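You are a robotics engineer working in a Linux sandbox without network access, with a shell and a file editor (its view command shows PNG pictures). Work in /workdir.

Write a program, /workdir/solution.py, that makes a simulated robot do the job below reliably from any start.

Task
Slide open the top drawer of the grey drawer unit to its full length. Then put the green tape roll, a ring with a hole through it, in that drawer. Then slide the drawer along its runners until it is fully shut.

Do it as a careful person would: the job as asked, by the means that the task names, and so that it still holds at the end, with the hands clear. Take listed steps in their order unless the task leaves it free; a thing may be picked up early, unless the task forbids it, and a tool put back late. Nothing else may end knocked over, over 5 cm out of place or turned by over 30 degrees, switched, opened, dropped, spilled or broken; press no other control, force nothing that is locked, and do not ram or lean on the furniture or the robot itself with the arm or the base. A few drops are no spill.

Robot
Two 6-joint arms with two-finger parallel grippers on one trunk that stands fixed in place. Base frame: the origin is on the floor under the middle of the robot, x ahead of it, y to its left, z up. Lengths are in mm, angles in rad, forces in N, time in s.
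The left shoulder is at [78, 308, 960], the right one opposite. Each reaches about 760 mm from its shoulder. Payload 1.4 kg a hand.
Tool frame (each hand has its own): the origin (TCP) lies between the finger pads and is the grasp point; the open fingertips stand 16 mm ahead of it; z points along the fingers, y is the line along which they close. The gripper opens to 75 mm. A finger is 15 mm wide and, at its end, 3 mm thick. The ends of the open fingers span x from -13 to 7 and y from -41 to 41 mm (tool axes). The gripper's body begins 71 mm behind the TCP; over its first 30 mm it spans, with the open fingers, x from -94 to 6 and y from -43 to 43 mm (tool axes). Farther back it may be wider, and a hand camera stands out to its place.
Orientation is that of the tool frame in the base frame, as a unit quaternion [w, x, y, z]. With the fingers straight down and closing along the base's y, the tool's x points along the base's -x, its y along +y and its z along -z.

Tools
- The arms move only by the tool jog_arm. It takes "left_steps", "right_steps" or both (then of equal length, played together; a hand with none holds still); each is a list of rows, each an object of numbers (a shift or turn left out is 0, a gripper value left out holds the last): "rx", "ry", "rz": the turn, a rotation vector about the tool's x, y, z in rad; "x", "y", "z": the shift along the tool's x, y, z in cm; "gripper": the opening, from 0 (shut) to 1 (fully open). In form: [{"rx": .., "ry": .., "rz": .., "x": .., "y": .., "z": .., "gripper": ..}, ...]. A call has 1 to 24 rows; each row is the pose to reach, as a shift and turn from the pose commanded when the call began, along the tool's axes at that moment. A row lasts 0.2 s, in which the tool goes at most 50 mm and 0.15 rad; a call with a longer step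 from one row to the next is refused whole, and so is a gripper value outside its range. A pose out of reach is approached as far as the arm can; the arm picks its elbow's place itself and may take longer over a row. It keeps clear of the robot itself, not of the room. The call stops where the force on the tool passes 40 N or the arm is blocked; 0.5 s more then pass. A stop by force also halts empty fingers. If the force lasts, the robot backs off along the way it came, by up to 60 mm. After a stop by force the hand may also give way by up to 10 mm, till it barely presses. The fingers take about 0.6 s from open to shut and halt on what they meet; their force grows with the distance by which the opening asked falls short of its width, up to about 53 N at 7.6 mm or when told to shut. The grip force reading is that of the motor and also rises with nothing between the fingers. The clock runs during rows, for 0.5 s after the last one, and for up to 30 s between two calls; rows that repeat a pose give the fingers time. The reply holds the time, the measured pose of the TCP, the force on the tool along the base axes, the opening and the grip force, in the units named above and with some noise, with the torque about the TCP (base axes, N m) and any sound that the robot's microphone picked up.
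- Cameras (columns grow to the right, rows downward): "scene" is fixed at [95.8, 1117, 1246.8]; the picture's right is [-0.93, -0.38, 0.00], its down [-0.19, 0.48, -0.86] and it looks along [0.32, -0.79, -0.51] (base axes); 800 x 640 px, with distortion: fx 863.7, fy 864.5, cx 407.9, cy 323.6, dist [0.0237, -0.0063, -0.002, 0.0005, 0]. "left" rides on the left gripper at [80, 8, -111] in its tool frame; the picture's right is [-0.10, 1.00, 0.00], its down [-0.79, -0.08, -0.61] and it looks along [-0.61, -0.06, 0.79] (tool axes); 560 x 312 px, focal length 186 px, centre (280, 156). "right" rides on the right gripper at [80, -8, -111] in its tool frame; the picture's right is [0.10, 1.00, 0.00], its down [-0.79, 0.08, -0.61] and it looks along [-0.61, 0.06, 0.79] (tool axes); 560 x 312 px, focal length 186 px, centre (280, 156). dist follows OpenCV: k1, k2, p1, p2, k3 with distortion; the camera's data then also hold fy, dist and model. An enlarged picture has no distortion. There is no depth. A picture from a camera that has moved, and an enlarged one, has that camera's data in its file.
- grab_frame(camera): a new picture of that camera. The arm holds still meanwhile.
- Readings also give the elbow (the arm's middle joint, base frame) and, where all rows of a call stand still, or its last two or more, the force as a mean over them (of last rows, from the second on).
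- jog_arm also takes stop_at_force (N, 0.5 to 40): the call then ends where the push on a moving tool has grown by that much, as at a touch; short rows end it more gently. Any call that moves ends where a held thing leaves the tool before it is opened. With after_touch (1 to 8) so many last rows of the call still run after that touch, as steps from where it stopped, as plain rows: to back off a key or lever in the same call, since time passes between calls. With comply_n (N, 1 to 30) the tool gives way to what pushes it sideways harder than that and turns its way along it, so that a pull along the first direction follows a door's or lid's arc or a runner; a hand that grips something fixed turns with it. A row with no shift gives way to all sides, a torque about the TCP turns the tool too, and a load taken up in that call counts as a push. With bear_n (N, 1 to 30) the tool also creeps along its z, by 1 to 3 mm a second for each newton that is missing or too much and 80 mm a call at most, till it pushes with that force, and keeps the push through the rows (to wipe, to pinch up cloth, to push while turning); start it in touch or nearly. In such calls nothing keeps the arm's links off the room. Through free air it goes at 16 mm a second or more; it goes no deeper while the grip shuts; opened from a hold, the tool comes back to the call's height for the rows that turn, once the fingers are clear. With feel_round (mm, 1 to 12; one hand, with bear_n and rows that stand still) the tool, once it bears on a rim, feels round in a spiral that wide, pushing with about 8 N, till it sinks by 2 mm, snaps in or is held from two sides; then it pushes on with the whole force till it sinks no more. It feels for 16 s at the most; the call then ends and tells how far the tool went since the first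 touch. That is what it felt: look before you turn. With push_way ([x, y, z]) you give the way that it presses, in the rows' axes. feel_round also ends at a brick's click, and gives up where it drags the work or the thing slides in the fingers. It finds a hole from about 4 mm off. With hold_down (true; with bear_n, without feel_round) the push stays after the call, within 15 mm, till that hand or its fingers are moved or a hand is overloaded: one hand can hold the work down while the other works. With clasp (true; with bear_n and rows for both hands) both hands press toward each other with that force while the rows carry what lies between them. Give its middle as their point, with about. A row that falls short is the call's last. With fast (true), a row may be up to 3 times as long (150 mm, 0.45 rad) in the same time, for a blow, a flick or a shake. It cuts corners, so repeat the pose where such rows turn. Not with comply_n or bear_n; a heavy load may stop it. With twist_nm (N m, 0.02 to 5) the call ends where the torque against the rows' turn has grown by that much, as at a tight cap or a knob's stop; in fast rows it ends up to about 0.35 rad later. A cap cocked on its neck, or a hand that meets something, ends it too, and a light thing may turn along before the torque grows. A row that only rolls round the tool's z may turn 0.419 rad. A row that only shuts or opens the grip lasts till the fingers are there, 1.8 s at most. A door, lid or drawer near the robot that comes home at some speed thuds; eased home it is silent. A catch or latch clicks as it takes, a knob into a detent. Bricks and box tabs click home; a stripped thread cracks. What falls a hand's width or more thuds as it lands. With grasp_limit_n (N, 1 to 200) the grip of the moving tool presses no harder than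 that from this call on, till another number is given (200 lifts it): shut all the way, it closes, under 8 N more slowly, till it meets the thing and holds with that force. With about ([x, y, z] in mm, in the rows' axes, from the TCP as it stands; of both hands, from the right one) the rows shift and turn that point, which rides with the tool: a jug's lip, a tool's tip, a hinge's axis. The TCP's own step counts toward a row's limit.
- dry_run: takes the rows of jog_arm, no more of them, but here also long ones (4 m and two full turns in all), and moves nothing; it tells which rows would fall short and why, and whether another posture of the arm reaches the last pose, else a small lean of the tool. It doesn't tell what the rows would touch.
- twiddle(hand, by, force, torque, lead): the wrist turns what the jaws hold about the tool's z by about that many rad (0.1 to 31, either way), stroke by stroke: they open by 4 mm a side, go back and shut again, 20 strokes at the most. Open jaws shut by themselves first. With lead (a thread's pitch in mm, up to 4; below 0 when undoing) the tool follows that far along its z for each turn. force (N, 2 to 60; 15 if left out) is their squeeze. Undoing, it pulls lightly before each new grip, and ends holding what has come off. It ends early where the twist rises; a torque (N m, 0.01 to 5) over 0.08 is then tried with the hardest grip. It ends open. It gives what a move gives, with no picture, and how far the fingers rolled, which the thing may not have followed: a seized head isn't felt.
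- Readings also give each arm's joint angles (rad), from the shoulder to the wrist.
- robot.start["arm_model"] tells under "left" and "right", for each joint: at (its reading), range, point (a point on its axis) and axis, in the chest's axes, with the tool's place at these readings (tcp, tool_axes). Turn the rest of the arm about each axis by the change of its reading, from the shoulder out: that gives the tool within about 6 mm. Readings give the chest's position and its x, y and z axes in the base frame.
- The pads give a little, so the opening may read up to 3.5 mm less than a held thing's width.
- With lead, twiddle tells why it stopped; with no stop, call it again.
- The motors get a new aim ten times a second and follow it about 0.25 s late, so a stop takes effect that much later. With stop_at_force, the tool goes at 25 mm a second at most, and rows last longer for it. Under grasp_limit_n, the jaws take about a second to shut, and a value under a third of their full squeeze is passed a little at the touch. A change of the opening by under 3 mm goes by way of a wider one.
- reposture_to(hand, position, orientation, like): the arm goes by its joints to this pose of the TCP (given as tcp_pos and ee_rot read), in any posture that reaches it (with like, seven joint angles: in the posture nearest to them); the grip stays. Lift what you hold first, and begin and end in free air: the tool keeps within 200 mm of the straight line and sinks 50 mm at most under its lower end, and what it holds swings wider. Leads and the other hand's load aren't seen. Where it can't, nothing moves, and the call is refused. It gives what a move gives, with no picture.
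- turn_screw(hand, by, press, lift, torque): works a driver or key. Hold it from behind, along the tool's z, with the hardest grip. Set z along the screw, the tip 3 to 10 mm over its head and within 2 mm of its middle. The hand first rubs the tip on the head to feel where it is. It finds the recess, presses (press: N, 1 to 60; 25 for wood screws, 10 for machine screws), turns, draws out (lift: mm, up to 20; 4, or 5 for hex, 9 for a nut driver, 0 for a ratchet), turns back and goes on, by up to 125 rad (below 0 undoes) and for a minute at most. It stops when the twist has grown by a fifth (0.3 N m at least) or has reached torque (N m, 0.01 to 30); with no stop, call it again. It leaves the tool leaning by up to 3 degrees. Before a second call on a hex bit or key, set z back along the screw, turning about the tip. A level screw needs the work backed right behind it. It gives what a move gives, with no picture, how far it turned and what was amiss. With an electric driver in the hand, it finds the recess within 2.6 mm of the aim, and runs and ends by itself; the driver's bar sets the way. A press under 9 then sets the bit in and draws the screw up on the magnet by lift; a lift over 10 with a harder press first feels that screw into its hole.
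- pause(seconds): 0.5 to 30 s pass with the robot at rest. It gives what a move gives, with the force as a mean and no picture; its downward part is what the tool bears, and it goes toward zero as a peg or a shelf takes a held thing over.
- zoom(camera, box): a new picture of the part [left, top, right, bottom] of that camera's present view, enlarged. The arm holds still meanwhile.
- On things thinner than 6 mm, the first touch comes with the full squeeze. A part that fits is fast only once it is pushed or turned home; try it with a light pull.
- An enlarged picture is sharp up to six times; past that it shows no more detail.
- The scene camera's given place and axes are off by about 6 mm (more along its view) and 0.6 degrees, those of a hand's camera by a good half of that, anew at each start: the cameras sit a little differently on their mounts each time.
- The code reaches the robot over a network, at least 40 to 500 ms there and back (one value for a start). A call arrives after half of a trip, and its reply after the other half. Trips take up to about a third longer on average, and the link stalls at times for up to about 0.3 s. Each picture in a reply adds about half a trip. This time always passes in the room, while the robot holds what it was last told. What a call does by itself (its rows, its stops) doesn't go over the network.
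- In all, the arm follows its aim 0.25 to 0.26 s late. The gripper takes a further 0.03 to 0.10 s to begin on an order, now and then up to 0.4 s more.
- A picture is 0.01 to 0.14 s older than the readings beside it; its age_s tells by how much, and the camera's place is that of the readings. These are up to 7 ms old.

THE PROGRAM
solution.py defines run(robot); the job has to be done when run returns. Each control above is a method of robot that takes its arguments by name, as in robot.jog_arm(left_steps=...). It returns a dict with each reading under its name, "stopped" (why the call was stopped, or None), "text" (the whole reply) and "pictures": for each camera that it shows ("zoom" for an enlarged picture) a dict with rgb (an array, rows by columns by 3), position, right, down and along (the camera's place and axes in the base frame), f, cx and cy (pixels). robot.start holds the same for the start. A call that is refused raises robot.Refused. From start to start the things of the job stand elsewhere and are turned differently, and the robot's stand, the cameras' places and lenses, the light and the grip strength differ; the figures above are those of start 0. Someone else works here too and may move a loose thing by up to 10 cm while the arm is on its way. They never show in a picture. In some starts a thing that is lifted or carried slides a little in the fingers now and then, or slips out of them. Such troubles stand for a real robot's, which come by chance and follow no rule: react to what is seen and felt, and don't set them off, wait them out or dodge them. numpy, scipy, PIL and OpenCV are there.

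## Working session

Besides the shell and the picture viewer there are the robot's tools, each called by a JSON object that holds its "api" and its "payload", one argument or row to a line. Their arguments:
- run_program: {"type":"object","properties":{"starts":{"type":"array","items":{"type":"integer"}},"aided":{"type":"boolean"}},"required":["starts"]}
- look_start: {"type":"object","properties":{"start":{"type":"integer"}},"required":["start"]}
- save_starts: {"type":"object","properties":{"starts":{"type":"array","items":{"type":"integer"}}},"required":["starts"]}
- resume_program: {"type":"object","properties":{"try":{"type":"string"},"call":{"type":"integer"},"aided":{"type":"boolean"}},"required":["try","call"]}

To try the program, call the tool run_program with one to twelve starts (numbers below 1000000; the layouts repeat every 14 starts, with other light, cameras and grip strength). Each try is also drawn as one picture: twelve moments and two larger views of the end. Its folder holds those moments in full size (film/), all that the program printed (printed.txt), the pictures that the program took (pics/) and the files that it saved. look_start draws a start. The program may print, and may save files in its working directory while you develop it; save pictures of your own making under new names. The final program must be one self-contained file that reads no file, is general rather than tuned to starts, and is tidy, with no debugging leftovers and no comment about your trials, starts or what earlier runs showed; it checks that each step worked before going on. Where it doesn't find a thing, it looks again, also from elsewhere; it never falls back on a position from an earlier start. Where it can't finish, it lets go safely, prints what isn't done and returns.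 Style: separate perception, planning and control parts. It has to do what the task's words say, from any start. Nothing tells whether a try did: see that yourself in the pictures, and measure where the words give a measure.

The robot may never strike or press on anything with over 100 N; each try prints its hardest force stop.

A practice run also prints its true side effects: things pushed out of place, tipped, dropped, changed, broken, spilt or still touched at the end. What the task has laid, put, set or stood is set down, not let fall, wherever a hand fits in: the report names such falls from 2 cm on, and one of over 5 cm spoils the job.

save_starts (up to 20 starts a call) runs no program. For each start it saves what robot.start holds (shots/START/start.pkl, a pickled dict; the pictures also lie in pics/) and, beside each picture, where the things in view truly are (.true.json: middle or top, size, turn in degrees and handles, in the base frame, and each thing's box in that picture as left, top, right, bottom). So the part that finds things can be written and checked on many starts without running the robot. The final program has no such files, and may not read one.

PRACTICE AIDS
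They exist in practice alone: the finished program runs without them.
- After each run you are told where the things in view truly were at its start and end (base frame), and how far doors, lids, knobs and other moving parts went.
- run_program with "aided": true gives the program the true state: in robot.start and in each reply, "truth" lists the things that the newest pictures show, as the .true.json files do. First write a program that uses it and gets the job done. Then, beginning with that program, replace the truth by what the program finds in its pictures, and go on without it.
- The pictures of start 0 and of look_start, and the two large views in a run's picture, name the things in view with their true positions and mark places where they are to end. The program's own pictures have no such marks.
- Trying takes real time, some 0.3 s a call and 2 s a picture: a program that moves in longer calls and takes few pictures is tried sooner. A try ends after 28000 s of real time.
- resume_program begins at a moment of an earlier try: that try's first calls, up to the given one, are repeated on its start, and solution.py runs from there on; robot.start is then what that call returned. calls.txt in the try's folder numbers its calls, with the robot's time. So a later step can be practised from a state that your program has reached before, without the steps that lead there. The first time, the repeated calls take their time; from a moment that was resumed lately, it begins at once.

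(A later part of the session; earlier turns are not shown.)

```bash
cd /workdir && wc -l src/*.py dev/*.py && cat src/a_head.py src/b_see.py
```

```text
  132 src/a_head.py
  440 src/b_see.py
  297 src/c_plan.py
   97 src/d_ctl.py
  388 src/e_job.py
   42 dev/ba.py
   38 dev/ba2.py
   23 dev/common.py
   37 dev/dv.py
   18 dev/e1.py
   22 dev/e2.py
    9 dev/ed.py
   42 dev/fing.py
   79 dev/lib0.py
   10 dev/lst.py
   14 dev/m1.py
   12 dev/sheet.py
    9 dev/t1.py
   10 dev/t2.py
   11 dev/t3.py
   10 dev/t4.py
   14 dev/tile.py
   69 dev/trace.py
 1823 total
"""Open the top drawer fully, lay the green tape roll in it, and shut the drawer.

Lengths are in mm, angles in rad. Poses are 4 x 4 matrices. The "unit frame" has its
origin on the floor under the shut top handle, x along the way the drawers open, z up.

Parts: geometry, perception (pictures to poses), planning (poses and ways for the arms),
control (moving an arm), and the job itself.
"""
import itertools
import re
from dataclasses import dataclass

import cv2
import numpy as np
from scipy import ndimage
from scipy.optimize import least_squares
from scipy.spatial.transform import Rotation

# The drawer unit's make, in the unit frame.
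FRONT, BACK, HALF_WIDTH, FOOT, TOP = -37.0, -592.0, 210.0, 48.0, 600.0
BAR_HEIGHTS, BAR_HALF, BAR_RADIUS = (516.0, 367.0, 157.0), 85.0, 6.0
GAP_HEIGHTS = (576.0, 457.5, 278.0)
PANEL_BACK, PANEL_FOOT, PANEL_TOP = -55.0, 459.0, 574.0
TRAY_FRONT, TRAY_FLOOR, TRAY_RIM = -68.0, 490.0, 550.0
WALL_INNER, WALL_OUTER = 166.0, 178.0
TRAVEL = 455.0

# The tape roll's make.
TAPE_RADIUS, TAPE_CORE_RADIUS, TAPE_HEIGHT = 31.0, 19.0, 19.0

# The robot's make, in the base frame.
FULL_OPENING, COLUMN_RADIUS = 75.0, 85.0
PLATFORM = np.array([[[-250.0, -460.0, 780.0], [160.0, 460.0, 858.0]]])

X, Y, Z = np.eye(3)


class Trouble(Exception):
    """A step did not work out."""


# ======================================================================================
# Geometry
# ======================================================================================

def normed(v):
    v = np.asarray(v, float)
    return v / np.linalg.norm(v, axis=-1, keepdims=True)


def dot(a, b):
    return (a * b).sum(axis=-1)


def turn(vector):
    return Rotation.from_rotvec(vector).as_matrix()


def turn_vector(matrix):
    return Rotation.from_matrix(matrix).as_rotvec()


def pose(axes=np.eye(3), place=(0.0, 0.0, 0.0)):
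    result = np.eye(4)
    result[:3, :3], result[:3, 3] = axes, place
    return result


def inverse(p):
    return pose(p[:3, :3].T, -p[:3, :3].T @ p[:3, 3])


def apply(p, points):
    return np.asarray(points, float) @ p[:3, :3].T + p[:3, 3]


def shifted(p, by):
    return pose(p[:3, :3], p[:3, 3] + by)


def raised(p, height):
    return shifted(p, Z * max(0.0, height - p[2, 3]))


def backed(p, distance):
    """The pose drawn back along the tool's fingers."""
    return shifted(p, -distance * p[:3, 2])


def heading(azimuth):
    return np.array([np.cos(azimuth), np.sin(azimuth), 0.0])


def azimuth_of(v):
    return np.arctan2(v[1], v[0])


def leaning(azimuth, lean, roll=0.0):
    """Tool axes with the fingers leaning from straight down toward an azimuth."""
    return turn(Z * azimuth) @ turn(Y * (np.pi - lean)) @ turn(Z * roll)


def gap_between(a, b):
    """Distance and angle between two poses."""
    return (np.linalg.norm(a[:3, 3] - b[:3, 3]),
            np.linalg.norm(turn_vector(a[:3, :3].T @ b[:3, :3])))


def line_of_poses(a, b, step=30.0, turn_step=0.1):
    """Evenly spaced poses after a, up to b."""
    distance, angle = gap_between(a, b)
    count = max(1, int(np.ceil(max(distance / step, angle / turn_step))))
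    shares = np.arange(1, count + 1)[:, None] / count
    poses = np.tile(np.eye(4), (count, 1, 1))
    poses[:, :3, :3] = a[:3, :3] @ turn(shares * turn_vector(a[:3, :3].T @ b[:3, :3]))
    poses[:, :3, 3] = a[:3, 3] + shares * (b[:3, 3] - a[:3, 3])
    return poses


def unit_boxes(opening):
    """The unit's solid parts as (low corner, high corner), with its top drawer pulled out."""
    under = TRAY_FLOOR - 12
    panel = PANEL_BACK + opening
    return np.array([
        [[BACK, -HALF_WIDTH, FOOT], [FRONT, HALF_WIDTH, TOP]],
        [[panel, -HALF_WIDTH, PANEL_FOOT], [FRONT + opening, HALF_WIDTH, PANEL_TOP]],
        [[TRAY_FRONT + opening, -WALL_OUTER, under], [panel, WALL_OUTER, TRAY_RIM]],
        [[TRAY_FRONT, -WALL_OUTER, under], [panel, WALL_OUTER, TRAY_FLOOR]],
        [[TRAY_FRONT, -WALL_OUTER, under], [panel, -WALL_INNER, TRAY_RIM]],
        [[TRAY_FRONT, WALL_INNER, under], [panel, WALL_OUTER, TRAY_RIM]]])


# ======================================================================================
# Perception
# ======================================================================================

class View:
    """An undistorted picture with its camera; for a hand camera also the tool's reading."""

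    def __init__(self, picture, tool=None, mount_error=(0.0, 0.0, 0.0), width=None):
        self.rgb = np.ascontiguousarray(picture["rgb"], np.uint8)
        self.focal = np.array([picture["f"], picture.get("fy", picture["f"])], float)
        self.centre = np.array([picture["cx"], picture["cy"]], float)
        axes = np.array([picture[k] for k in ("right", "down", "along")], float).T
        self.camera = pose(Rotation.from_matrix(axes).as_matrix(), picture["position"])
        self.shade = np.log(self.rgb.astype(np.float32).mean(axis=2) + 10)
        self.tool = tool
        self.hidden = np.zeros(self.shade.shape, np.uint8)
        if tool is not None:
            self.mount = shifted(inverse(tool) @ self.camera, mount_error)
            self.camera = tool @ self.mount
        if width is not None:
            self._hide_gripper(width)

    def _hide_gripper(self, width):
        body = [(x, y, z) for x in (-94, 6) for y in (-50, 50) for z in (-65, -115)]
        fingers = [[(x, side * (width / 2 + y), z) for x, y, z in
                    ((7, 0, 16), (7, 3, 16), (-10, 0, 16), (-94, 0, -60),
                     (10, 0, -65), (8, 24, -54), (10, 25, -65))]
                   for side in (-1, 1)]
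        for part in [body] + fingers:
            outline = cv2.convexHull(self.project(self.mount, part).round().astype(np.int32))
            cv2.fillConvexPoly(self.hidden, outline, 1)
            cv2.polylines(self.hidden, [outline], True, 1, int(self.focal[0] / 30))

    def project(self, camera, points):
        local = apply(inverse(camera), points)
        return local[..., :2] / np.maximum(local[..., 2:], 1.0) * self.focal + self.centre

    def rays(self, camera, pixels):
        flat = (np.asarray(pixels, float) - self.centre) / self.focal
        return np.concatenate([flat, np.ones_like(flat[..., :1])], -1) @ camera[:3, :3].T

    def on_level(self, camera, pixels, height):
        rays = self.rays(camera, pixels)
        return camera[:3, 3] + rays * (height - camera[2, 3]) / np.minimum(rays[..., 2:], -1e-3)

    def sample(self, layer, pixels):
        """Values of a layer at pixels; NaN beyond the picture and where the gripper is."""
        layer = np.where(self.hidden > 0, np.nan, layer).astype(np.float32)
        where = np.moveaxis(np.asarray(pixels)[..., ::-1], -1, 0)
        return ndimage.map_coordinates(layer, where, order=1, cval=np.nan, prefilter=False)


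def unblocked(eye, points, boxes):
    """Which points the eye sees past the boxes."""
    way = (points - eye)[:, None, :] + 1e-9
    low, high = (boxes[:, 0] + 1.5 - eye) / way, (boxes[:, 1] - 1.5 - eye) / way
    enter, leave = np.minimum(low, high).max(axis=2), np.maximum(low, high).min(axis=2)
    return ~((enter < leave) & (enter < 1) & (leave > 0)).any(axis=1)


# ---- The drawer unit: its edges are fitted to a hand camera's picture ----

STEP, SEAM, BRIGHT_INSIDE = range(3)


def unit_lines(eye, opening):
    """The unit's lines as (start, end, kind, moves with the drawer, a point inside)."""
    lines = []

    def add(a, b, kind=STEP, moves=False, inside=None):
        by = X * opening * moves
        lines.append((np.add(a, by), np.add(b, by), kind, moves,
                      np.add(a if inside is None else inside, by)))

    def across(x, half, z, kind=STEP, moves=False):
        add((x, -half, z), (x, half, z), kind, moves)

    def rod(a, b, radius, kind, moves):
        side = radius * normed(np.cross(b - a, eye - a - X * opening * moves))
        for sign in (-1, 1):
            add(a + sign * side, b + sign * side, kind, moves, a)
            if kind == BRIGHT_INSIDE:
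                end = (a + b + sign * (b - a)) / 2
                add(end - 0.7 * side, end + 0.7 * side, kind, moves, (a + b) / 2)

    is_open = opening > 25
    for height in BAR_HEIGHTS:
        moves = height == BAR_HEIGHTS[0]
        rod(Z * height - Y * BAR_HALF, Z * height + Y * BAR_HALF, BAR_RADIUS, BRIGHT_INSIDE, moves)
    for height in GAP_HEIGHTS[2 * is_open:]:
        across(FRONT, HALF_WIDTH, height, SEAM)
    for x, z in ((FRONT, TOP), (FRONT, FOOT), (BACK, TOP)):
        across(x, HALF_WIDTH, z)
    for sign in (-1, 1):
        y = sign * HALF_WIDTH
        add((FRONT, y, TOP), (BACK, y, TOP))
        add((FRONT, y, FOOT), (FRONT, y, PANEL_FOOT if is_open else TOP))
        if is_open:
            length = TRAY_FRONT + opening
            add((FRONT, y, PANEL_TOP), (PANEL_BACK, y, PANEL_TOP), moves=True)
            for y, z, kind in ((WALL_OUTER, TRAY_RIM, STEP), (WALL_INNER, TRAY_RIM, STEP),
                               (WALL_INNER, TRAY_FLOOR, SEAM)):
                add((FRONT, sign * y, z), (length, sign * y, z), kind)
    if is_open:
        across(FRONT, HALF_WIDTH, GAP_HEIGHTS[0] + 2)
        across(FRONT, HALF_WIDTH, PANEL_TOP, moves=True)
        across(PANEL_BACK, HALF_WIDTH, PANEL_TOP, moves=True)
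        across(TRAY_FRONT, WALL_INNER, TRAY_FLOOR, SEAM, moves=True)
    return lines


def line_pieces(view, camera, opening, spacing=12.0):
    """Short visible pieces of the unit's lines, about evenly spaced in the picture."""
    eye, boxes, rows = camera[:3, 3], unit_boxes(opening), []
    bars = np.array([[opening * (z == BAR_HEIGHTS[0]), 0, z] for z in BAR_HEIGHTS])[:, None]
    bars = bars + np.outer((-1, 1), (BAR_RADIUS + 2, BAR_HALF, BAR_RADIUS + 2))
    size = np.array(view.shade.shape[::-1])
    for a, b, kind, moves, inside in unit_lines(eye, opening):
        length = np.linalg.norm(b - a)
        count = max(1, int(length / 5)) if length > 20 else 1
        points = a + (b - a) * (np.arange(count)[:, None] + 0.5) / count
        pixels = view.project(camera, points)
        seen = ((points - eye) @ camera[:3, 2] > 30) & ((pixels > 0) & (pixels < size - 1)).all(1)
        seen &= unblocked(eye, points, boxes if kind == BRIGHT_INSIDE else np.vstack([boxes, bars]))
        points, pixels = points[seen], pixels[seen]
        along = view.project(camera, points + (b - a) / length) - pixels
        scale = np.linalg.norm(along, axis=1)
        run = np.floor(np.cumsum(scale * length / count) / spacing + 0.5)
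        for i in np.flatnonzero((np.diff(run, prepend=0) > 0) | (count == 1)):
            normal = np.array([along[i, 1], -along[i, 0]]) / max(scale[i], 1e-6)
            if (view.project(camera, points[i] + normed(inside - a + 1e-9)) - pixels[i]) @ normal < 0:
                normal = -normal
            half = min(spacing, scale[i] * length) / 2
            rows.append([*points[i], *pixels[i], *normal, half, kind, moves])
    rows = np.array(rows).reshape(-1, 10)
    return rows[view.hidden[rows[:, 4].astype(int), rows[:, 3].astype(int)] == 0]


def strongest_peaks(response, offsets, keep):
    """Offsets and heights of the highest local maxima in each row."""
    left, mid, right = response[:, :-2], response[:, 1:-1], response[:, 2:]
    height = np.nan_to_num(np.where((mid > left) & (mid >= right), np.maximum(mid, 0), 0))
    with np.errstate(all="ignore"):
        fine = np.clip(np.nan_to_num(0.5 * (left - right) / (left - 2 * mid + right)), -0.5, 0.5)
    best = np.argsort(-height, axis=1)[:, :keep]
    places = offsets[1:-1] + fine * (offsets[1] - offsets[0])
    return np.take_along_axis(places, best, 1), np.take_along_axis(height, best, 1)


def edge_candidates(view, pieces, reach):
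    """For each piece, where across it the picture shows such a line, and how clearly (0 to 1)."""
    offsets = np.arange(-reach - 4.0, reach + 5.0)
    normal, kind = pieces[:, 5:7], pieces[:, 8:9]
    along = normal[:, ::-1] * (1, -1) * pieces[:, 7:8]
    pixels = (pieces[:, None, None, 3:5] + offsets[:, None, None] * normal[:, None, None]
              + np.linspace(-1, 1, 7)[:, None] * along[:, None, None])
    profile = view.sample(view.shade, pixels).mean(axis=2)
    slope = ndimage.gaussian_filter1d(profile, 0.9, order=1, truncate=3, mode="nearest")
    dip = ndimage.correlate1d(profile, np.array([1, 1, -1, -2, -1, 1, 1]) / 6, mode="nearest")
    response = np.where(kind == STEP, abs(slope), np.where(kind == SEAM, dip, slope / 2))
    places, heights = strongest_peaks(response, offsets, 3 + int(reach) // 5)
    return places, heights ** 2 / (heights ** 2 + 0.012 ** 2)


@dataclass
class UnitFit:
    """The tool's pose in the unit frame and the drawer's opening, as a picture shows them."""
    tool: np.ndarray
    opening: float
    score: float = 0.0
    share: float = 0.0

    def changed(self, by, score=0.0, share=0.0):
        return UnitFit(pose(turn(by[:3]) @ self.tool[:3, :3], self.tool[:3, 3] + by[3:6]),
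                       self.opening + by[6], score, share)

    def change_from(self, other):
        return np.r_[turn_vector(self.tool[:3, :3] @ other.tool[:3, :3].T),
                     self.tool[:3, 3] - other.tool[:3, 3], self.opening - other.opening]


def align(slopes, places, strengths, present, starts):
    """Bring line pieces onto their candidates, from one or many starts about the present state.

    A state counts each unknown in units of its doubt; slopes tells how far that moves each piece.
    Gives the distinct results, best first, as (state, score, share of the pieces matched).
    """
    places = places + (slopes @ present)[:, None]

    def match(states, blur):
        misses = places - (states @ slopes.T)[..., None]
        weights = strengths * np.exp(-0.5 * (misses / blur) ** 2)
        pick = weights.argmax(axis=2)[..., None]
        return (np.take_along_axis(weights, pick, 2)[..., 0],
                np.take_along_axis(misses, pick, 2)[..., 0])

    def merit(states, blur):
        return match(states, blur)[0].sum(axis=1) - 0.5 * (states ** 2).sum(axis=1)

    states, blurs = present[None], (2.5, 2.0, 1.5, 1.2, 1.0, 1.0)
    if starts > 1:
        states = present + np.random.default_rng(0).normal(size=(starts, len(present)))
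        states, blurs = states[np.argsort(-merit(states, 5.0))[:starts // 20]], (6, 5, 4, 3) + blurs
    for blur in blurs:
        weights, misses = match(states, blur)
        weights = weights / blur ** 2
        normal = (weights[:, None] * slopes.T) @ slopes + np.eye(len(present))
        pull = (weights * misses) @ slopes - states
        states = states + np.linalg.solve(normal, pull[..., None])[..., 0]
    merits, shares, results = merit(states, 1.2), match(states, 1.2)[0].mean(axis=1), []
    for i in np.argsort(-merits):
        if len(results) < 4 and all(abs(slopes @ (states[i] - r[0])).max() > 3 for r in results):
            results.append((states[i], merits[i], shares[i]))
    return results


def refit_unit(view, fit, guess, doubt, reach, starts):
    """Better fits near a fit, held to the guess by the doubt of each unknown."""
    pieces = line_pieces(view, fit.tool @ view.mount, fit.opening)
    if len(pieces) < 8:
        return []
    moved = [view.project(fit.changed(by).tool @ view.mount,
                          pieces[:, :3] + by[6] * pieces[:, 9:] * X) for by in np.diag(doubt) / 100]
    slopes = ((np.array(moved) - pieces[:, 3:5]) * pieces[:, 5:7]).sum(axis=2).T * 100
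    results = align(slopes, *edge_candidates(view, pieces, reach), fit.change_from(guess) / doubt, starts)
    return [guess.changed(state * doubt, score, share) for state, score, share in results]


def fit_unit(view, guess, turn_doubt, shift_doubt, opening_doubt):
    """The best fit of the unit near a guess, or None."""
    doubt = np.r_[[turn_doubt] * 3, [shift_doubt] * 3, opening_doubt]
    fits = refit_unit(view, guess, guess, doubt, 45, 3000)
    for reach in (10, 6, 5):
        fits = [better for fit in fits for better in refit_unit(view, fit, guess, doubt, reach, 1)]
    return max(fits, key=lambda fit: fit.score, default=None)


def handle_guesses(view, count=6, cell=5.0):
    """Level poses of the unit at which bright bars line up with its three handles."""
    ridges = cv2.morphologyEx(cv2.GaussianBlur(view.shade, (0, 0), 0.7), cv2.MORPH_TOPHAT,
                              cv2.getStructuringElement(cv2.MORPH_ELLIPSE, (11, 11)))
    ridges = np.clip((ridges - 0.08) / 0.25, 0, 1)
    ridges *= cv2.cvtColor(view.rgb, cv2.COLOR_RGB2HSV)[..., 1] < 90
    xs, ys = np.meshgrid(np.arange(100, 1000, cell), np.arange(-900, 900, cell))
    layers = [np.nan_to_num(view.sample(ridges, view.project(
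        view.camera, np.dstack([xs, ys, np.full_like(xs, height)])))) for height in BAR_HEIGHTS]
    u, v = np.meshgrid(*[np.arange(-28, 29) * cell] * 2)
    yaws, scores = np.radians(np.arange(0, 180, 5)), []
    for yaw in yaws:
        off, along = abs(u * np.cos(yaw) + v * np.sin(yaw)), abs(v * np.cos(yaw) - u * np.sin(yaw))
        bar = (off < 6) & (along < BAR_HALF)
        beside = (off > 14) & (off < 30) & (along < BAR_HALF)
        beyond = (off < 6) & (along > BAR_HALF + 15) & (along < BAR_HALF + 50)
        kernel = (bar / bar.sum() - beside / beside.sum() - 0.7 * beyond / beyond.sum())
        scores.append(sum(cv2.dilate(cv2.filter2D(layer, -1, kernel), np.ones((slack, slack)))
                          for layer, slack in zip(layers, (1, 5, 11))))
    best, best_yaw, guesses = np.max(scores, axis=0), np.argmax(scores, axis=0), []
    for _ in range(count):
        i = np.unravel_index(best.argmax(), best.shape)
        place, yaw = np.array([xs[i], ys[i], 0]), yaws[best_yaw[i]]
        if heading(yaw) @ place > 0:
            yaw += np.pi
        guesses.append(pose(turn(Z * yaw), place))
        best[np.hypot(xs - xs[i], ys - ys[i]) < 50] = -np.inf
    return guesses


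def search_unit(view):
    """The best fit of the shut unit anywhere in a hand camera's picture, or None."""
    fits = [fit_unit(view, UnitFit(inverse(guess) @ view.tool, 0.0), 0.05, 25.0, 0.1)
            for guess in handle_guesses(view)]
    return max(filter(None, fits), key=lambda fit: fit.score, default=None)


# ---- The camera's true seat on the hand: from the outline of the open fingers ----

FINGER_EDGES = (
    ((7.9, 39.7, 12), (7.9, 44.4, -14), (7.9, 53.2, -35), (7.9, 60.7, -54)),
    ((-7.7, 37.5, 10), (-16.9, 37.5, 0), (-26.3, 37.5, -15), (-37.0, 37.5, -32)),
    ((6.6, 37.5, 5), (11.7, 37.5, -50)))


def mount_error(views, doubt=3.0):
    """How far the camera sits from its given place (tool axes), from views with open fingers."""
    points, ways = np.array([
        (a + share * (b - a), (b - a) / 6)
        for edge in FINGER_EDGES for side in (-1, 1)
        for a, b in itertools.pairwise(np.multiply(edge, (1, side, 1)))
        for share in (1 / 6, 1 / 2, 5 / 6)]).swapaxes(0, 1)
    evidence = []
    for view in views:
        pixels = view.project(view.mount, points)
        along = view.project(view.mount, points + ways) - pixels
        normals = normed(along[:, ::-1] * (1, -1))
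        pieces = np.c_[points, pixels, normals, np.linalg.norm(along, axis=1), np.full(len(points), STEP)]
        moved = np.array([view.project(shifted(view.mount, by), points) for by in np.eye(3) * doubt])
        evidence.append((((moved - pixels) * normals).sum(axis=2).T, *edge_candidates(view, pieces, 16)))
    state, _, share = align(*map(np.concatenate, zip(*evidence)), np.zeros(3), 600)[0]
    return state * doubt if share > 0.5 else np.zeros(3)


# ---- The tape roll: its outline is fitted to a green patch ----

@dataclass
class Tape:
    centre: np.ndarray
    axis: np.ndarray

    def seen_from(self, frame):
        return Tape(apply(frame, self.centre), frame[:3, :3] @ self.axis)

    def half_height(self):
        upright = abs(self.axis[2])
        return TAPE_HEIGHT / 2 * upright + TAPE_RADIUS * np.sqrt(max(0.0, 1 - upright ** 2))


def green_patches(view):
    """Masks of the green patches in a picture, largest first."""
    red, green, blue = np.moveaxis(cv2.GaussianBlur(view.rgb.astype(np.float32), (0, 0), 0.6), 2, 0)
    cast = np.median(green) / np.array([np.median(red), np.median(blue)])
    red, blue = red * np.clip(cast[0], 0.85, 1.15), blue * np.clip(cast[1], 0.85, 1.15)
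    mask = (green - np.maximum(red, blue)) / (green + 15) > 0.16
    labels, count = ndimage.label(cv2.morphologyEx(mask.astype(np.uint8), cv2.MORPH_OPEN, np.ones((2, 2))))
    sizes = np.bincount(labels.ravel(), minlength=count + 1)[1:]
    return [ndimage.binary_dilation(labels == i + 1) & mask for i in np.argsort(-sizes)[:6] if sizes[i] >= 20]


def patch_rim(view, patch):
    """Pixels along a patch's rim, except where the gripper or the picture's edge cuts it."""
    soft = cv2.resize(cv2.GaussianBlur(patch.astype(np.float32), (0, 0), 0.7), None, fx=3, fy=3)
    contours, _ = cv2.findContours((soft > 0.5).astype(np.uint8), cv2.RETR_LIST, cv2.CHAIN_APPROX_NONE)
    if not contours:
        return np.zeros((0, 2))
    rim = (np.vstack(contours)[:, 0] - 1) / 3
    inside = ((rim > 1.5) & (rim < np.array(patch.shape[::-1]) - 2.5)).all(axis=1)
    rim = rim[inside & np.isfinite(view.sample(view.shade, rim))]
    return rim[::max(1, len(rim) // 200)]


def fit_tape(view, camera, patch, guess, height_doubt, tilt_doubt):
    """The roll whose outline and core match a patch, near a guess; None if none does."""
    rim = patch_rim(view, patch)
    if len(rim) < 25:
        return None
    ring = np.array([heading(a) for a in np.linspace(0, 2 * np.pi, 60, endpoint=False)])
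    body = np.vstack([ring * TAPE_RADIUS + Z * z * TAPE_HEIGHT / 2 for z in (-1, 1)])
    core = ring * TAPE_CORE_RADIUS + Z * TAPE_HEIGHT / 2
    ways = np.array([heading(a)[:2] for a in np.linspace(0, 2 * np.pi, 120, endpoint=False)]).T
    lying = Rotation.align_vectors([guess.axis], [Z])[0].as_matrix()

    def placed(state):
        return pose(lying @ turn([state[3], state[4], 0]), state[:3])

    def misses(state):
        outside = [(rim @ ways - (view.project(camera, apply(placed(state), shape)) @ ways).max(0)).max(1)
                   for shape in (body, core)]
        return np.where(abs(outside[0]) < abs(outside[1]), *outside)

    def residuals(state):
        return np.r_[misses(state) * 0.5, (state[2] - guess.centre[2]) / height_doubt, state[3:] / tilt_doubt]

    state = np.r_[guess.centre, 0, 0]
    for slack in (4.0, 0.7):
        state = least_squares(residuals, state, loss="soft_l1", f_scale=slack,
                              x_scale=[1, 1, 1, 0.02, 0.02], max_nfev=40).x
    size = TAPE_RADIUS * view.focal[0] / np.linalg.norm(state[:3] - camera[:3, 3])
    matched = abs(misses(state)) < 1 + 0.05 * size
    spokes = rim[matched] - view.project(camera, state[:3])
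    sectors = np.unique(np.floor(azimuth_of(spokes.T) * 6 / np.pi))
    if matched.mean() < 0.7 or len(sectors) < 6:
        return None
    return Tape(state[:3], placed(state)[:3, 2])


def rests_at(point, opening, slack=40.0):
    """Whether a point is over the unit's top or the open tray, at a roll's height."""
    x, y, z = point
    if z > (TOP + TRAY_RIM) / 2:
        return BACK - slack < x < FRONT + slack and abs(y) < HALF_WIDTH + slack
    return FRONT - slack < x < TRAY_FRONT + opening + slack and abs(y) < WALL_INNER + slack


def find_tape(view, camera, opening):
    """The roll lying on the unit's top or in its tray (unit frame), or None."""
    found = []
    for patch in green_patches(view):
        middle = np.argwhere(patch).mean(axis=0)[::-1]
        for floor in (TOP, TRAY_FLOOR):
            guess = Tape(view.on_level(camera, middle, floor + TAPE_HEIGHT / 2), Z)
            if rests_at(guess.centre, opening, 80.0):
                tape = fit_tape(view, camera, patch, guess, 5.0, 0.03)
                if tape and abs(tape.centre[2] - guess.centre[2]) < 35 and rests_at(tape.centre, opening):
                    found.append((abs(tape.centre[2] - guess.centre[2]), tape))
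    return min(found, key=lambda entry: entry[0], default=(0, None))[1]


def find_held_tape(view, guess):
    """The roll between the fingers (tool frame), or None."""
    patches = green_patches(view)
    tape = patches and fit_tape(view, view.mount, np.any(patches[:3], axis=0), guess, 15.0, 0.2)
    return tape if tape and np.linalg.norm(tape.centre - guess.centre) < 35 else None


# ---- What else lies in the drawer ----

class TrayMap:
    """Which cells of the open tray's floor were seen, and which of them hold something."""
    CELL = 4.0

    def __init__(self, opening):
        self.opening = opening
        xs, ys = np.meshgrid(np.arange(FRONT, TRAY_FRONT + opening - 20, self.CELL),
                             np.arange(-WALL_INNER + 14, WALL_INNER - 13, self.CELL), indexing="ij")
        self.cells = np.dstack([xs, ys, np.full_like(xs, TRAY_FLOOR)])
        self.seen = np.zeros(xs.shape, bool)
        self.taken = np.zeros(xs.shape, bool)
        self.room = np.zeros(xs.shape)

    def add(self, view, camera):
        pixels = view.project(camera, self.cells)
        colours = np.log(cv2.GaussianBlur(view.rgb.astype(np.float32), (0, 0), 0.8) + 10)
        floor = np.dstack([view.sample(colours[..., c], pixels) for c in range(3)])
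        seen = unblocked(camera[:3, 3], self.cells.reshape(-1, 3), unit_boxes(self.opening))
        seen = seen.reshape(self.seen.shape) & np.isfinite(floor[..., 0])
        seen = ndimage.binary_erosion(seen, iterations=2, border_value=1)
        if not seen.any():
            return
        nearest = ndimage.distance_transform_edt(~seen, return_distances=False, return_indices=True)
        floor = floor[tuple(nearest)]
        odd = floor - ndimage.median_filter(floor, size=(27, 27, 1), mode="reflect")
        self.taken |= seen & ((abs(odd).max(axis=2) > 0.2) | (np.ptp(odd, axis=2) > 0.12))
        self.seen |= seen
        self.room = ndimage.distance_transform_edt(self.seen & ~self.taken) * self.CELL

    def room_at(self, points):
        """How far points are, in plan, from anything taken or unseen."""
        index = (np.asarray(points)[..., :2] - self.cells[0, 0, :2]) / self.CELL
        return ndimage.map_coordinates(self.room, np.moveaxis(index, -1, 0), order=1, mode="nearest")
```

```bash
cd /workdir && cat src/c_plan.py
```

```text
# ======================================================================================
# Planning
# ======================================================================================

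class Survey:
    """Where the unit stands, how far it is open, and how far each arm's readings are off."""

    def __init__(self):
        self.unit = np.eye(4)
        self.opening, self.opening_doubt = 0.0, 0.1
        self.sightings = []
        self.errors = {}

    def add(self, side, reading, seen):
        """Take in that the tool, read at one pose, was seen at another (unit frame)."""
        self.sightings.append((reading, seen))
        read, saw = np.array(self.sightings).swapaxes(0, 1)
        a, b = (p[:, :3, 3] - p[:, :3, 3].mean(axis=0) for p in (read, saw))
        by_places = (a.T @ b)[:2, :2] / (5.0 ** 2 * np.sqrt(len(a)))
        by_axes = (read[:, :3, :3] @ saw[:, :3, :3].swapaxes(1, 2)).mean(axis=0)[:2, :2] / (2 * 0.04 ** 2)
        fit = by_places + by_axes
        axes = turn(Z * np.arctan2(fit[1, 0] - fit[0, 1], fit[0, 0] + fit[1, 1]))
        self.unit = pose(axes, (read[:, :3, 3] - saw[:, :3, 3] @ axes.T).mean(axis=0) * (1, 1, 0))
        true = self.unit @ seen
        self.errors[side] = pose(true[:3, :3] @ reading[:3, :3].T, true[:3, 3] - reading[:3, 3])

    def error(self, side):
        return self.errors.get(side, np.eye(4))

    def doubts(self, side, reading):
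        """How far the tool may be turned and shifted from where it is reckoned to be."""
        if side not in self.errors:
            return 0.06, 22.0
        distance, angle = gap_between(self.sightings[-1][0], reading)
        change = min(1.0, distance / 600 + angle / 3)
        return 0.015 + 0.025 * change, 4.0 + 8.0 * change

    def in_unit(self, side, reading):
        error = self.error(side)
        return inverse(self.unit) @ pose(error[:3, :3] @ reading[:3, :3], reading[:3, 3] + error[:3, 3])

    def as_read(self, side, poses):
        error, result = self.error(side), self.unit @ poses
        result[..., :3, :3] = error[:3, :3].T @ result[..., :3, :3]
        result[..., :3, 3] -= error[:3, 3]
        return result

    def full_opening(self):
        """How far the drawer can come out: to the end of its runners, or to the robot's column."""
        x, y, _ = inverse(self.unit)[:3, 3]
        limits = [TRAVEL]
        for front, half_width in ((BAR_RADIUS, BAR_HALF), (FRONT, HALF_WIDTH)):
            aside = max(0.0, abs(y) - half_width)
            if aside < COLUMN_RADIUS:
                limits.append(x - np.sqrt(COLUMN_RADIUS ** 2 - aside ** 2) - front)
        return min(limits)


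class ArmModel:
    """An arm's joints: base yaw, three pitches, wrist yaw and roll."""
    SHOULDER_OUT, UPPER_ARM, FOREARM, ELBOW_SET, WRIST = 20.0, 264.0, 252.2, 0.24, 74.0
    TCP_FROM_WRIST = np.array([44.0, 0.0, 166.3])
    LIMITS = np.array([[-1.45, 2.0], [0.0, 3.0], [-1.47, 1.47], [-1.4, 1.4], [-1.98, 1.98]])

    def __init__(self, description, chest):
        self.base = np.array([*description["point"][0][:2], description["point"][1][2]]) + chest

    def solve(self, poses):
        """For tool poses as read: in joint range, shoulder-to-wrist stretch, and balls round the links."""
        x, z = poses[:, :3, 0], poses[:, :3, 2]
        wrist = poses[:, :3, 3] - poses[:, :3, :3] @ self.TCP_FROM_WRIST
        out = normed((wrist - self.base) * (1, 1, 0))
        across = np.cross(Z, out)
        hand = normed(z - across * dot(z, across)[:, None])
        under = np.cross(across, hand)
        shoulder, knuckle = self.base + self.SHOULDER_OUT * out, wrist - self.WRIST * hand
        stretch = np.linalg.norm(knuckle - shoulder, axis=1)

        def pitch(v):
            return np.arctan2(dot(v, out), v[:, 2])

        a, b = self.UPPER_ARM, self.FOREARM
        bend = np.arccos(np.clip((stretch ** 2 - a ** 2 - b ** 2) / (2 * a * b), -1, 1))
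        lift = pitch(knuckle - shoulder) - np.arctan2(b * np.sin(bend), a + b * np.cos(bend))
        joints = np.c_[lift, bend + self.ELBOW_SET, pitch(hand) % (2 * np.pi) - lift - bend - self.ELBOW_SET,
                       np.arcsin(np.clip(dot(z, across), -1, 1)),
                       np.arctan2(dot(np.cross(under, x), z), dot(under, x))]
        in_range = ((joints > self.LIMITS[:, 0]) & (joints < self.LIMITS[:, 1])).all(axis=1)
        elbow = shoulder + a * (np.sin(lift)[:, None] * out + np.cos(lift)[:, None] * Z)
        balls = [(wrist - 65 * under, 48), (knuckle, 55)]
        balls += [(elbow + share * (knuckle - elbow), 52) for share in (0, 0.2, 0.4, 0.6, 0.8)]
        balls += [(shoulder + share * (elbow - shoulder), 45) for share in (0.5, 0.75)]
        centres, radii = zip(*balls)
        return in_range, stretch, np.stack(centres, axis=1), np.array(radii)


def hand_balls(width):
    """Balls (centre in the tool frame, radius with a margin) that cover the hand."""
    half = width / 2
    paired = [(0, half + 1.5, 10, 6), (-5, half + 4, -15, 14), (-20, half + 6, -30, 14),
              (2, half + 14, -60, 20), (-42, half + 12, -55, 20), (-86, half + 10, -62, 20),
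              (-2, 36, -80, 22), (-86, 36, -80, 22)]
    single = [(-44, 0, -115, 42), (-44, 0, -165, 42), (88, 0, -121, 29), (40, 0, -120, 18)]
    balls = np.array(paired + [(x, -y, z, r) for x, y, z, r in paired] + single, float)
    return balls[:, :3], balls[:, 3]


def box_distances(points, boxes):
    beyond = np.maximum(boxes[:, 0] - points[..., None, :], points[..., None, :] - boxes[:, 1])
    return (np.linalg.norm(np.maximum(beyond, 0), axis=-1) + np.minimum(beyond.max(axis=-1), 0)).min(axis=-1)


def longest_run(values, good):
    """The first and last value of the longest unbroken run of good ones."""
    labels, _ = ndimage.label(good)
    run = values[labels == np.bincount(labels)[1:].argmax() + 1]
    return run[0], run[-1]


def first_of(options, good):
    return options[good.argmax()] if good.any() else None


PAST_SHUT = 25.0


@dataclass
class Hold:
    """A grip on the drawer: the tool's pose is origin shifted along x, from low to high."""
    origin: np.ndarray
    width: float
    low: float = 0.0
    high: float = 0.0

    def at(self, x):
        return shifted(self.origin, X * x)


class Planner:
    """Poses and ways for one arm, in the unit frame."""
    LANE_HALF = 330.0
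    EASY_STRETCH, FAR_STRETCH, FULL_STRETCH = 502.0, 509.0, 514.0
    CLUTTER_TOP = TRAY_FLOOR + 55

    def __init__(self, side, model, survey):
        self.side, self.model, self.survey = side, model, survey

    def margins(self, poses, width=FULL_OPENING, stretch=EASY_STRETCH, opening=None, tray=None):
        """For each pose, the least room left to any obstacle; -inf where the arm can't take it."""
        poses = np.reshape(poses, (-1, 4, 4))
        in_range, stretches, links, link_radii = self.model.solve(self.survey.as_read(self.side, poses))
        centres, hand_radii = hand_balls(width)
        hand = centres @ poses[:, :3, :3].swapaxes(1, 2) + poses[:, None, :3, 3]
        balls = np.concatenate([hand, apply(inverse(self.survey.unit), links)], axis=1)
        in_base = apply(self.survey.unit, balls)
        room = np.min([box_distances(balls, unit_boxes(self.survey.opening if opening is None else opening)),
                       box_distances(in_base, PLATFORM),
                       np.linalg.norm(in_base[..., :2], axis=-1) - COLUMN_RADIUS], axis=0)
        beside = self.LANE_HALF - abs(hand[..., 1])
        if tray is not None:
            beside = np.minimum(beside, np.hypot(tray.room_at(hand), np.maximum(hand[..., 2] - self.CLUTTER_TOP, 0)))
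        room[:, :len(centres)] = np.minimum(room[:, :len(centres)], beside)
        room = (room - np.r_[hand_radii, link_radii]).min(axis=1)
        return np.where(in_range & (stretches <= stretch), room, -np.inf)

    def free(self, *args, **options):
        return self.margins(*args, **options) >= 0

    def base(self):
        return apply(inverse(self.survey.unit), self.model.base)

    def facing(self, point):
        return azimuth_of(point - self.base())

    def ways(self, start, goal, width):
        """Lists of poses to pass from start to goal that keep clear, shortest first."""
        facing = self.facing((start[:3, 3] + goal[:3, 3]) / 2)
        options = [[goal]]
        for height in (660.0, 720.0, 790.0):
            options += [[raised(goal, height), goal], [raised(start, height), goal],
                        [raised(start, height), raised(goal, height), goal]]
        for out, height in itertools.product((380.0, 450.0), (720.0, 800.0)):
            between = pose(leaning(facing, 0.3), self.base() * (1, 1, 0) + out * heading(facing) + Z * height)
            options += [[between, goal], [raised(start, height - 40), between, raised(goal, height - 40), goal]]
        ends = self.margins([start, goal], width, np.inf)
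        needed = np.min(ends[np.isfinite(ends)] - 2, initial=8.0)
        for stops in options:
            poses = np.concatenate([line_of_poses(a, b, 12.0) for a, b in itertools.pairwise([start] + stops)])
            if (self.margins(poses, width, self.FULL_STRETCH)[1:] >= needed).all():
                yield stops

    def parking(self, home):
        """A folded pose, turned from the other arm as far as the lane or the home pose shows room."""
        facings = np.pi + np.linspace(0.4, -1.0, 8) * (1 if self.side == "left" else -1)
        aside = abs(self.base()[1] + 300 * np.sin(facings))
        facing = facings[(aside <= max(self.LANE_HALF - 45, abs(home[1, 3]), aside.min())).argmax()]
        return pose(leaning(facing, 0.0), self.base() + 200 * heading(facing) + 40 * Z)

    def handle_holds(self):
        """Grips on the handle's bar; low and high are the openings between which they can follow it."""
        openings, holds = np.arange(-PAST_SHUT, TRAVEL + 31, 5.0), []
        for lean, roll in itertools.product(np.radians(np.arange(20, 56, 5)), (-np.pi / 2, np.pi / 2)):
            hold = Hold(pose(leaning(np.pi, lean, roll), Z * BAR_HEIGHTS[0]), 38.0)
            margins = np.min([self.margins([backed(hold.at(x), back) for x in openings], hold.width, opening=0.0)
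                              for back in (0, 55)], axis=0)
            good = np.where(openings < 0, np.isfinite(margins), margins >= 0)
            if good.any():
                hold.low, hold.high = longest_run(openings, good)
                holds.append(hold)
        return holds

    def wall_hold(self):
        """The grip on a side wall of the tray that gives the longest stroke, or None."""
        full = self.survey.full_opening()
        xs, holds = np.arange(0.0, TRAY_FRONT + full - 30, 5.0), []
        for y, azimuth in itertools.product((-1, 1), (np.pi, 0.0)):
            hold = Hold(pose(leaning(azimuth, 0.0), (0, y * (WALL_INNER + WALL_OUTER) / 2, TRAY_RIM - 14)), 52.0)
            good = np.all([self.free([backed(hold.at(x), back) for x in xs], hold.width, opening=full)
                           for back in (0, 55)], axis=0)
            if good.any():
                hold.low, hold.high = longest_run(xs, good)
                holds.append(hold)
        holds = [hold for hold in holds if hold.high - hold.low >= 60]
        return max(holds, key=lambda hold: hold.high - hold.low, default=None)

    def view_of(self, target, distance):
        """A pose from which the camera sees a point just past the fingertips, or None."""
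        options = []
        for swing, lean in itertools.product((0.0, 0.5, -0.5), (0.0, 0.2, 0.4, 0.6, 0.8)):
            axes = leaning(self.facing(target) + swing, lean)
            options.append(pose(axes, target - axes @ (80 - 0.36 * distance, 0, 0.93 * distance - 111)))
        return first_of(options, self.margins(options) > 10)

    def tray_view(self, x):
        """A pose that shows both walls of the open tray, with the picture's long side along it; or None."""
        near, options = np.sign(self.base()[1]), []
        for lean, height, side, along in itertools.product(
                (0.25, 0.12, 0.0), (850, 820, 790), (near, -near), (0, -30, 30, -60, 60)):
            axes = leaning(-side * np.pi / 2, -lean)
            eye = np.array([x + along, side * (WALL_OUTER - (height - TRAY_RIM) * np.tan(lean)), height])
            options.append(pose(axes, eye - axes @ (80, 0, -111)))
        return first_of(options, self.margins(options, 0.0) > 10)

    def grasps(self, centre, most_lean):
        """Grasps across a roll that lies flat, the most upright first."""
        swings = np.radians([0, 15, -15, 30, -30, 50, -50, 70, -70, 90, -90])
        options = []
        for lean, swing in itertools.product(np.radians(np.arange(0, most_lean + 1, 2.5)), swings):
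            axes = leaning(self.facing(centre) + swing, lean)
            place = centre - axes @ (-1.5, 0, 9)
            place[2] = centre[2] - TAPE_HEIGHT / 2 + 4 + 16 * np.cos(lean) + 7 * np.sin(lean)
            options.append(pose(axes, place))
        return options

    def grasp(self, centre, tray=None):
        """The most upright grasp across a roll that lies flat, or None."""
        options = self.grasps(centre, 45)
        return first_of(options, self.free(options, tray=tray) & self.free([backed(p, 70) for p in options]))

    def hook(self, centre):
        """A pose with the shut fingertips on a far roll, in the mouth of its hole if they get there; or None."""
        facing, options = self.facing(centre), []
        roll = np.sign(np.sin(facing)) * -1.7
        for short, lean in sorted(itertools.product((0, 3, 6, 10, 15, 20, 24), np.arange(35, 61, 2.5)), key=sum):
            axes = leaning(facing, np.radians(lean), roll)
            options.append(pose(axes, centre - short * heading(facing) + Z * TAPE_HEIGHT / 2 - axes @ (-3, 0, 16)))
        return first_of(options, self.free(options, 0.0, self.FAR_STRETCH)
                        & self.free([backed(p, 60) for p in options], 0.0))

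    def nearer_spot(self, centre):
        """The closest spot well inside the unit's top where a roll is easy to grasp, or None."""
        xs, ys = np.meshgrid(np.arange(FRONT - 48, BACK, -8.0), np.arange(-HALF_WIDTH + 50, HALF_WIDTH - 49, 8.0))
        spots = np.c_[xs.ravel(), ys.ravel(), np.full(xs.size, centre[2])]
        spots = spots[np.argsort(np.linalg.norm(spots - centre, axis=1))]
        options = [pose(leaning(self.facing(spot), np.radians(38)), spot + Z * 12) for spot in spots]
        return first_of(spots, self.free(options))

    def set_down(self, axes, held, tray):
        """The tool's pose that rests the held roll on the freest part of the tray, or None."""
        xs, ys = np.meshgrid(np.arange(FRONT + 60, TRAY_FRONT + tray.opening - 50, 12.0), np.arange(-108.0, 109.0, 12.0))
        spots = np.c_[xs.ravel(), ys.ravel(), np.full(xs.size, TRAY_FLOOR)]
        spots = spots[tray.room_at(spots) > TAPE_RADIUS + 6]
        best, best_worth = None, -np.inf
        for swing in np.radians(np.arange(-90, 91, 15)) if len(spots) else ():
            turned = pose(turn(Z * swing) @ axes)
            tape = held.seen_from(turned)
            options = np.array([shifted(turned, spot + Z * tape.half_height() - tape.centre) for spot in spots])
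            clear = np.min([self.margins([shifted(p, Z * up) for p in options], tray=tray)
                            for up in (0.0, 40.0, 130.0)], axis=0)
            worth = (np.minimum(tray.room_at(spots) - TAPE_RADIUS, 35) + 3 * np.minimum(clear, 6)
                     - 6 * abs(swing) - 0.03 * spots[:, 0])
            worth[clear < 0] = -np.inf
            if worth.max() > best_worth:
                best, best_worth = options[worth.argmax()], worth.max()
        return best
```

```bash
cd /workdir && cat src/d_ctl.py
```

```text
# ======================================================================================
# Control
# ======================================================================================

class Arm:
    """One arm with its camera. Poses here are as the motors read them, in the base frame.

    The joints are soft, so the pose commanded (aim) is kept apart from the pose reached (tool).
    """

    def __init__(self, robot, side):
        self.robot, self.side = robot, side
        self.mount_error = np.zeros(3)
        self.usual_lag = np.zeros(3)
        self.finger_views = []
        self._read(robot.start)
        self.home = self.aim = self.tool
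        self.size = robot.start["pictures"][side]["rgb"].shape[1::-1]

    def _read(self, reply):
        w, x, y, z = reply[f"{self.side}_ee_rot"]
        self.tool = pose(Rotation.from_quat([x, y, z, w]).as_matrix(), reply[f"{self.side}_tcp_pos"])
        self.force = np.array(reply[f"{self.side}_contact_force"], float)
        self.width = reply[f"{self.side}_gripper_width"]

    def _steps(self, aims, width=None):
        rows = []
        for step in inverse(self.aim) @ np.reshape(aims, (-1, 4, 4)):
            values = [*step[:3, 3] / 10, *turn_vector(step[:3, :3])]
            rows.append(dict(zip(("x", "y", "z", "rx", "ry", "rz"), map(float, values))))
            if width is not None:
                rows[-1]["gripper"] = width / FULL_OPENING
        return {f"{self.side}_steps": rows}

    @property
    def lag(self):
        return self.aim[:3, 3] - self.tool[:3, 3]

    @property
    def here(self):
        """The pose from which to plan small steps: the place reached, the axes commanded."""
        return shifted(self.aim, -self.lag)

    def follow(self, aims, width=None):
        """Command poses, one a row. Tells whether all were in reach; raises Trouble at a stop."""
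        for first in range(0, len(aims), 24):
            rows = aims[first:first + 24]
            reply = self.robot.jog_arm(**self._steps(rows, width))
            self._read(reply)
            if reply["stopped"]:
                self.aim = self.tool
                raise Trouble(f"the {self.side} arm {reply['stopped']}")
            short = re.search(r"out of reach.*?row (\d+)", reply["text"])
            if short:
                self.aim = rows[int(short[1]) - 2] if int(short[1]) > 1 else self.aim
                return False
            self.aim = rows[-1]
        return True

    def can_pass(self, stops):
        return "fall short" not in self.robot.dry_run(**self._steps(stops))["text"]

    def push(self, by, step):
        """Shift the aim, whatever the tool makes of it. Tells whether that was in reach."""
        return self.follow(line_of_poses(self.aim, shifted(self.aim, by), step))

    def move(self, stops, step=30.0, within=6.0, width=None):
        """Go in straight lines through stops, and correct what the soft joints leave over."""
        goal = stops[-1][:3, 3]
        lead = self.lag if np.linalg.norm(goal - self.tool[:3, 3]) < 60 else self.usual_lag
        aims = itertools.pairwise([self.aim] + [shifted(stop, lead) for stop in stops])
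        self.follow(np.concatenate([line_of_poses(a, b, step) for a, b in aims]), width)
        for gain in (1.0, 0.9, 0.8, 0.7):
            miss = goal - self.tool[:3, 3]
            wound_up = np.linalg.norm(self.lag - self.usual_lag) > 22
            if np.linalg.norm(miss) <= within or wound_up or not self.push(gain * miss, step):
                break
        self.usual_lag += 0.3 * (self.lag - self.usual_lag)
        if np.linalg.norm(goal - self.tool[:3, 3]) > within + 10:
            raise Trouble(f"the {self.side} arm did not reach its goal")

    def set_fingers(self, width):
        self.follow([self.aim], width)
        return self.width

    def view(self, around=None, times=1.0):
        """A picture of the whole view, or enlarged around a pixel."""
        half = np.array(self.size) / 2
        middle = half if around is None else np.clip(around, half / times, 2 * half - half / times)
        box = [int(round(v)) for v in (*middle - half / times, *middle + half / times)]
        picture = self.robot.zoom(camera=self.side, box=box)["pictures"]["zoom"]
        if around is None and self.width > FULL_OPENING - 1 and len(self.finger_views) < 4:
            self.finger_views.append(View(picture, self.tool))
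            self.mount_error = mount_error(self.finger_views)
        return View(picture, self.tool, self.mount_error, self.width)
```

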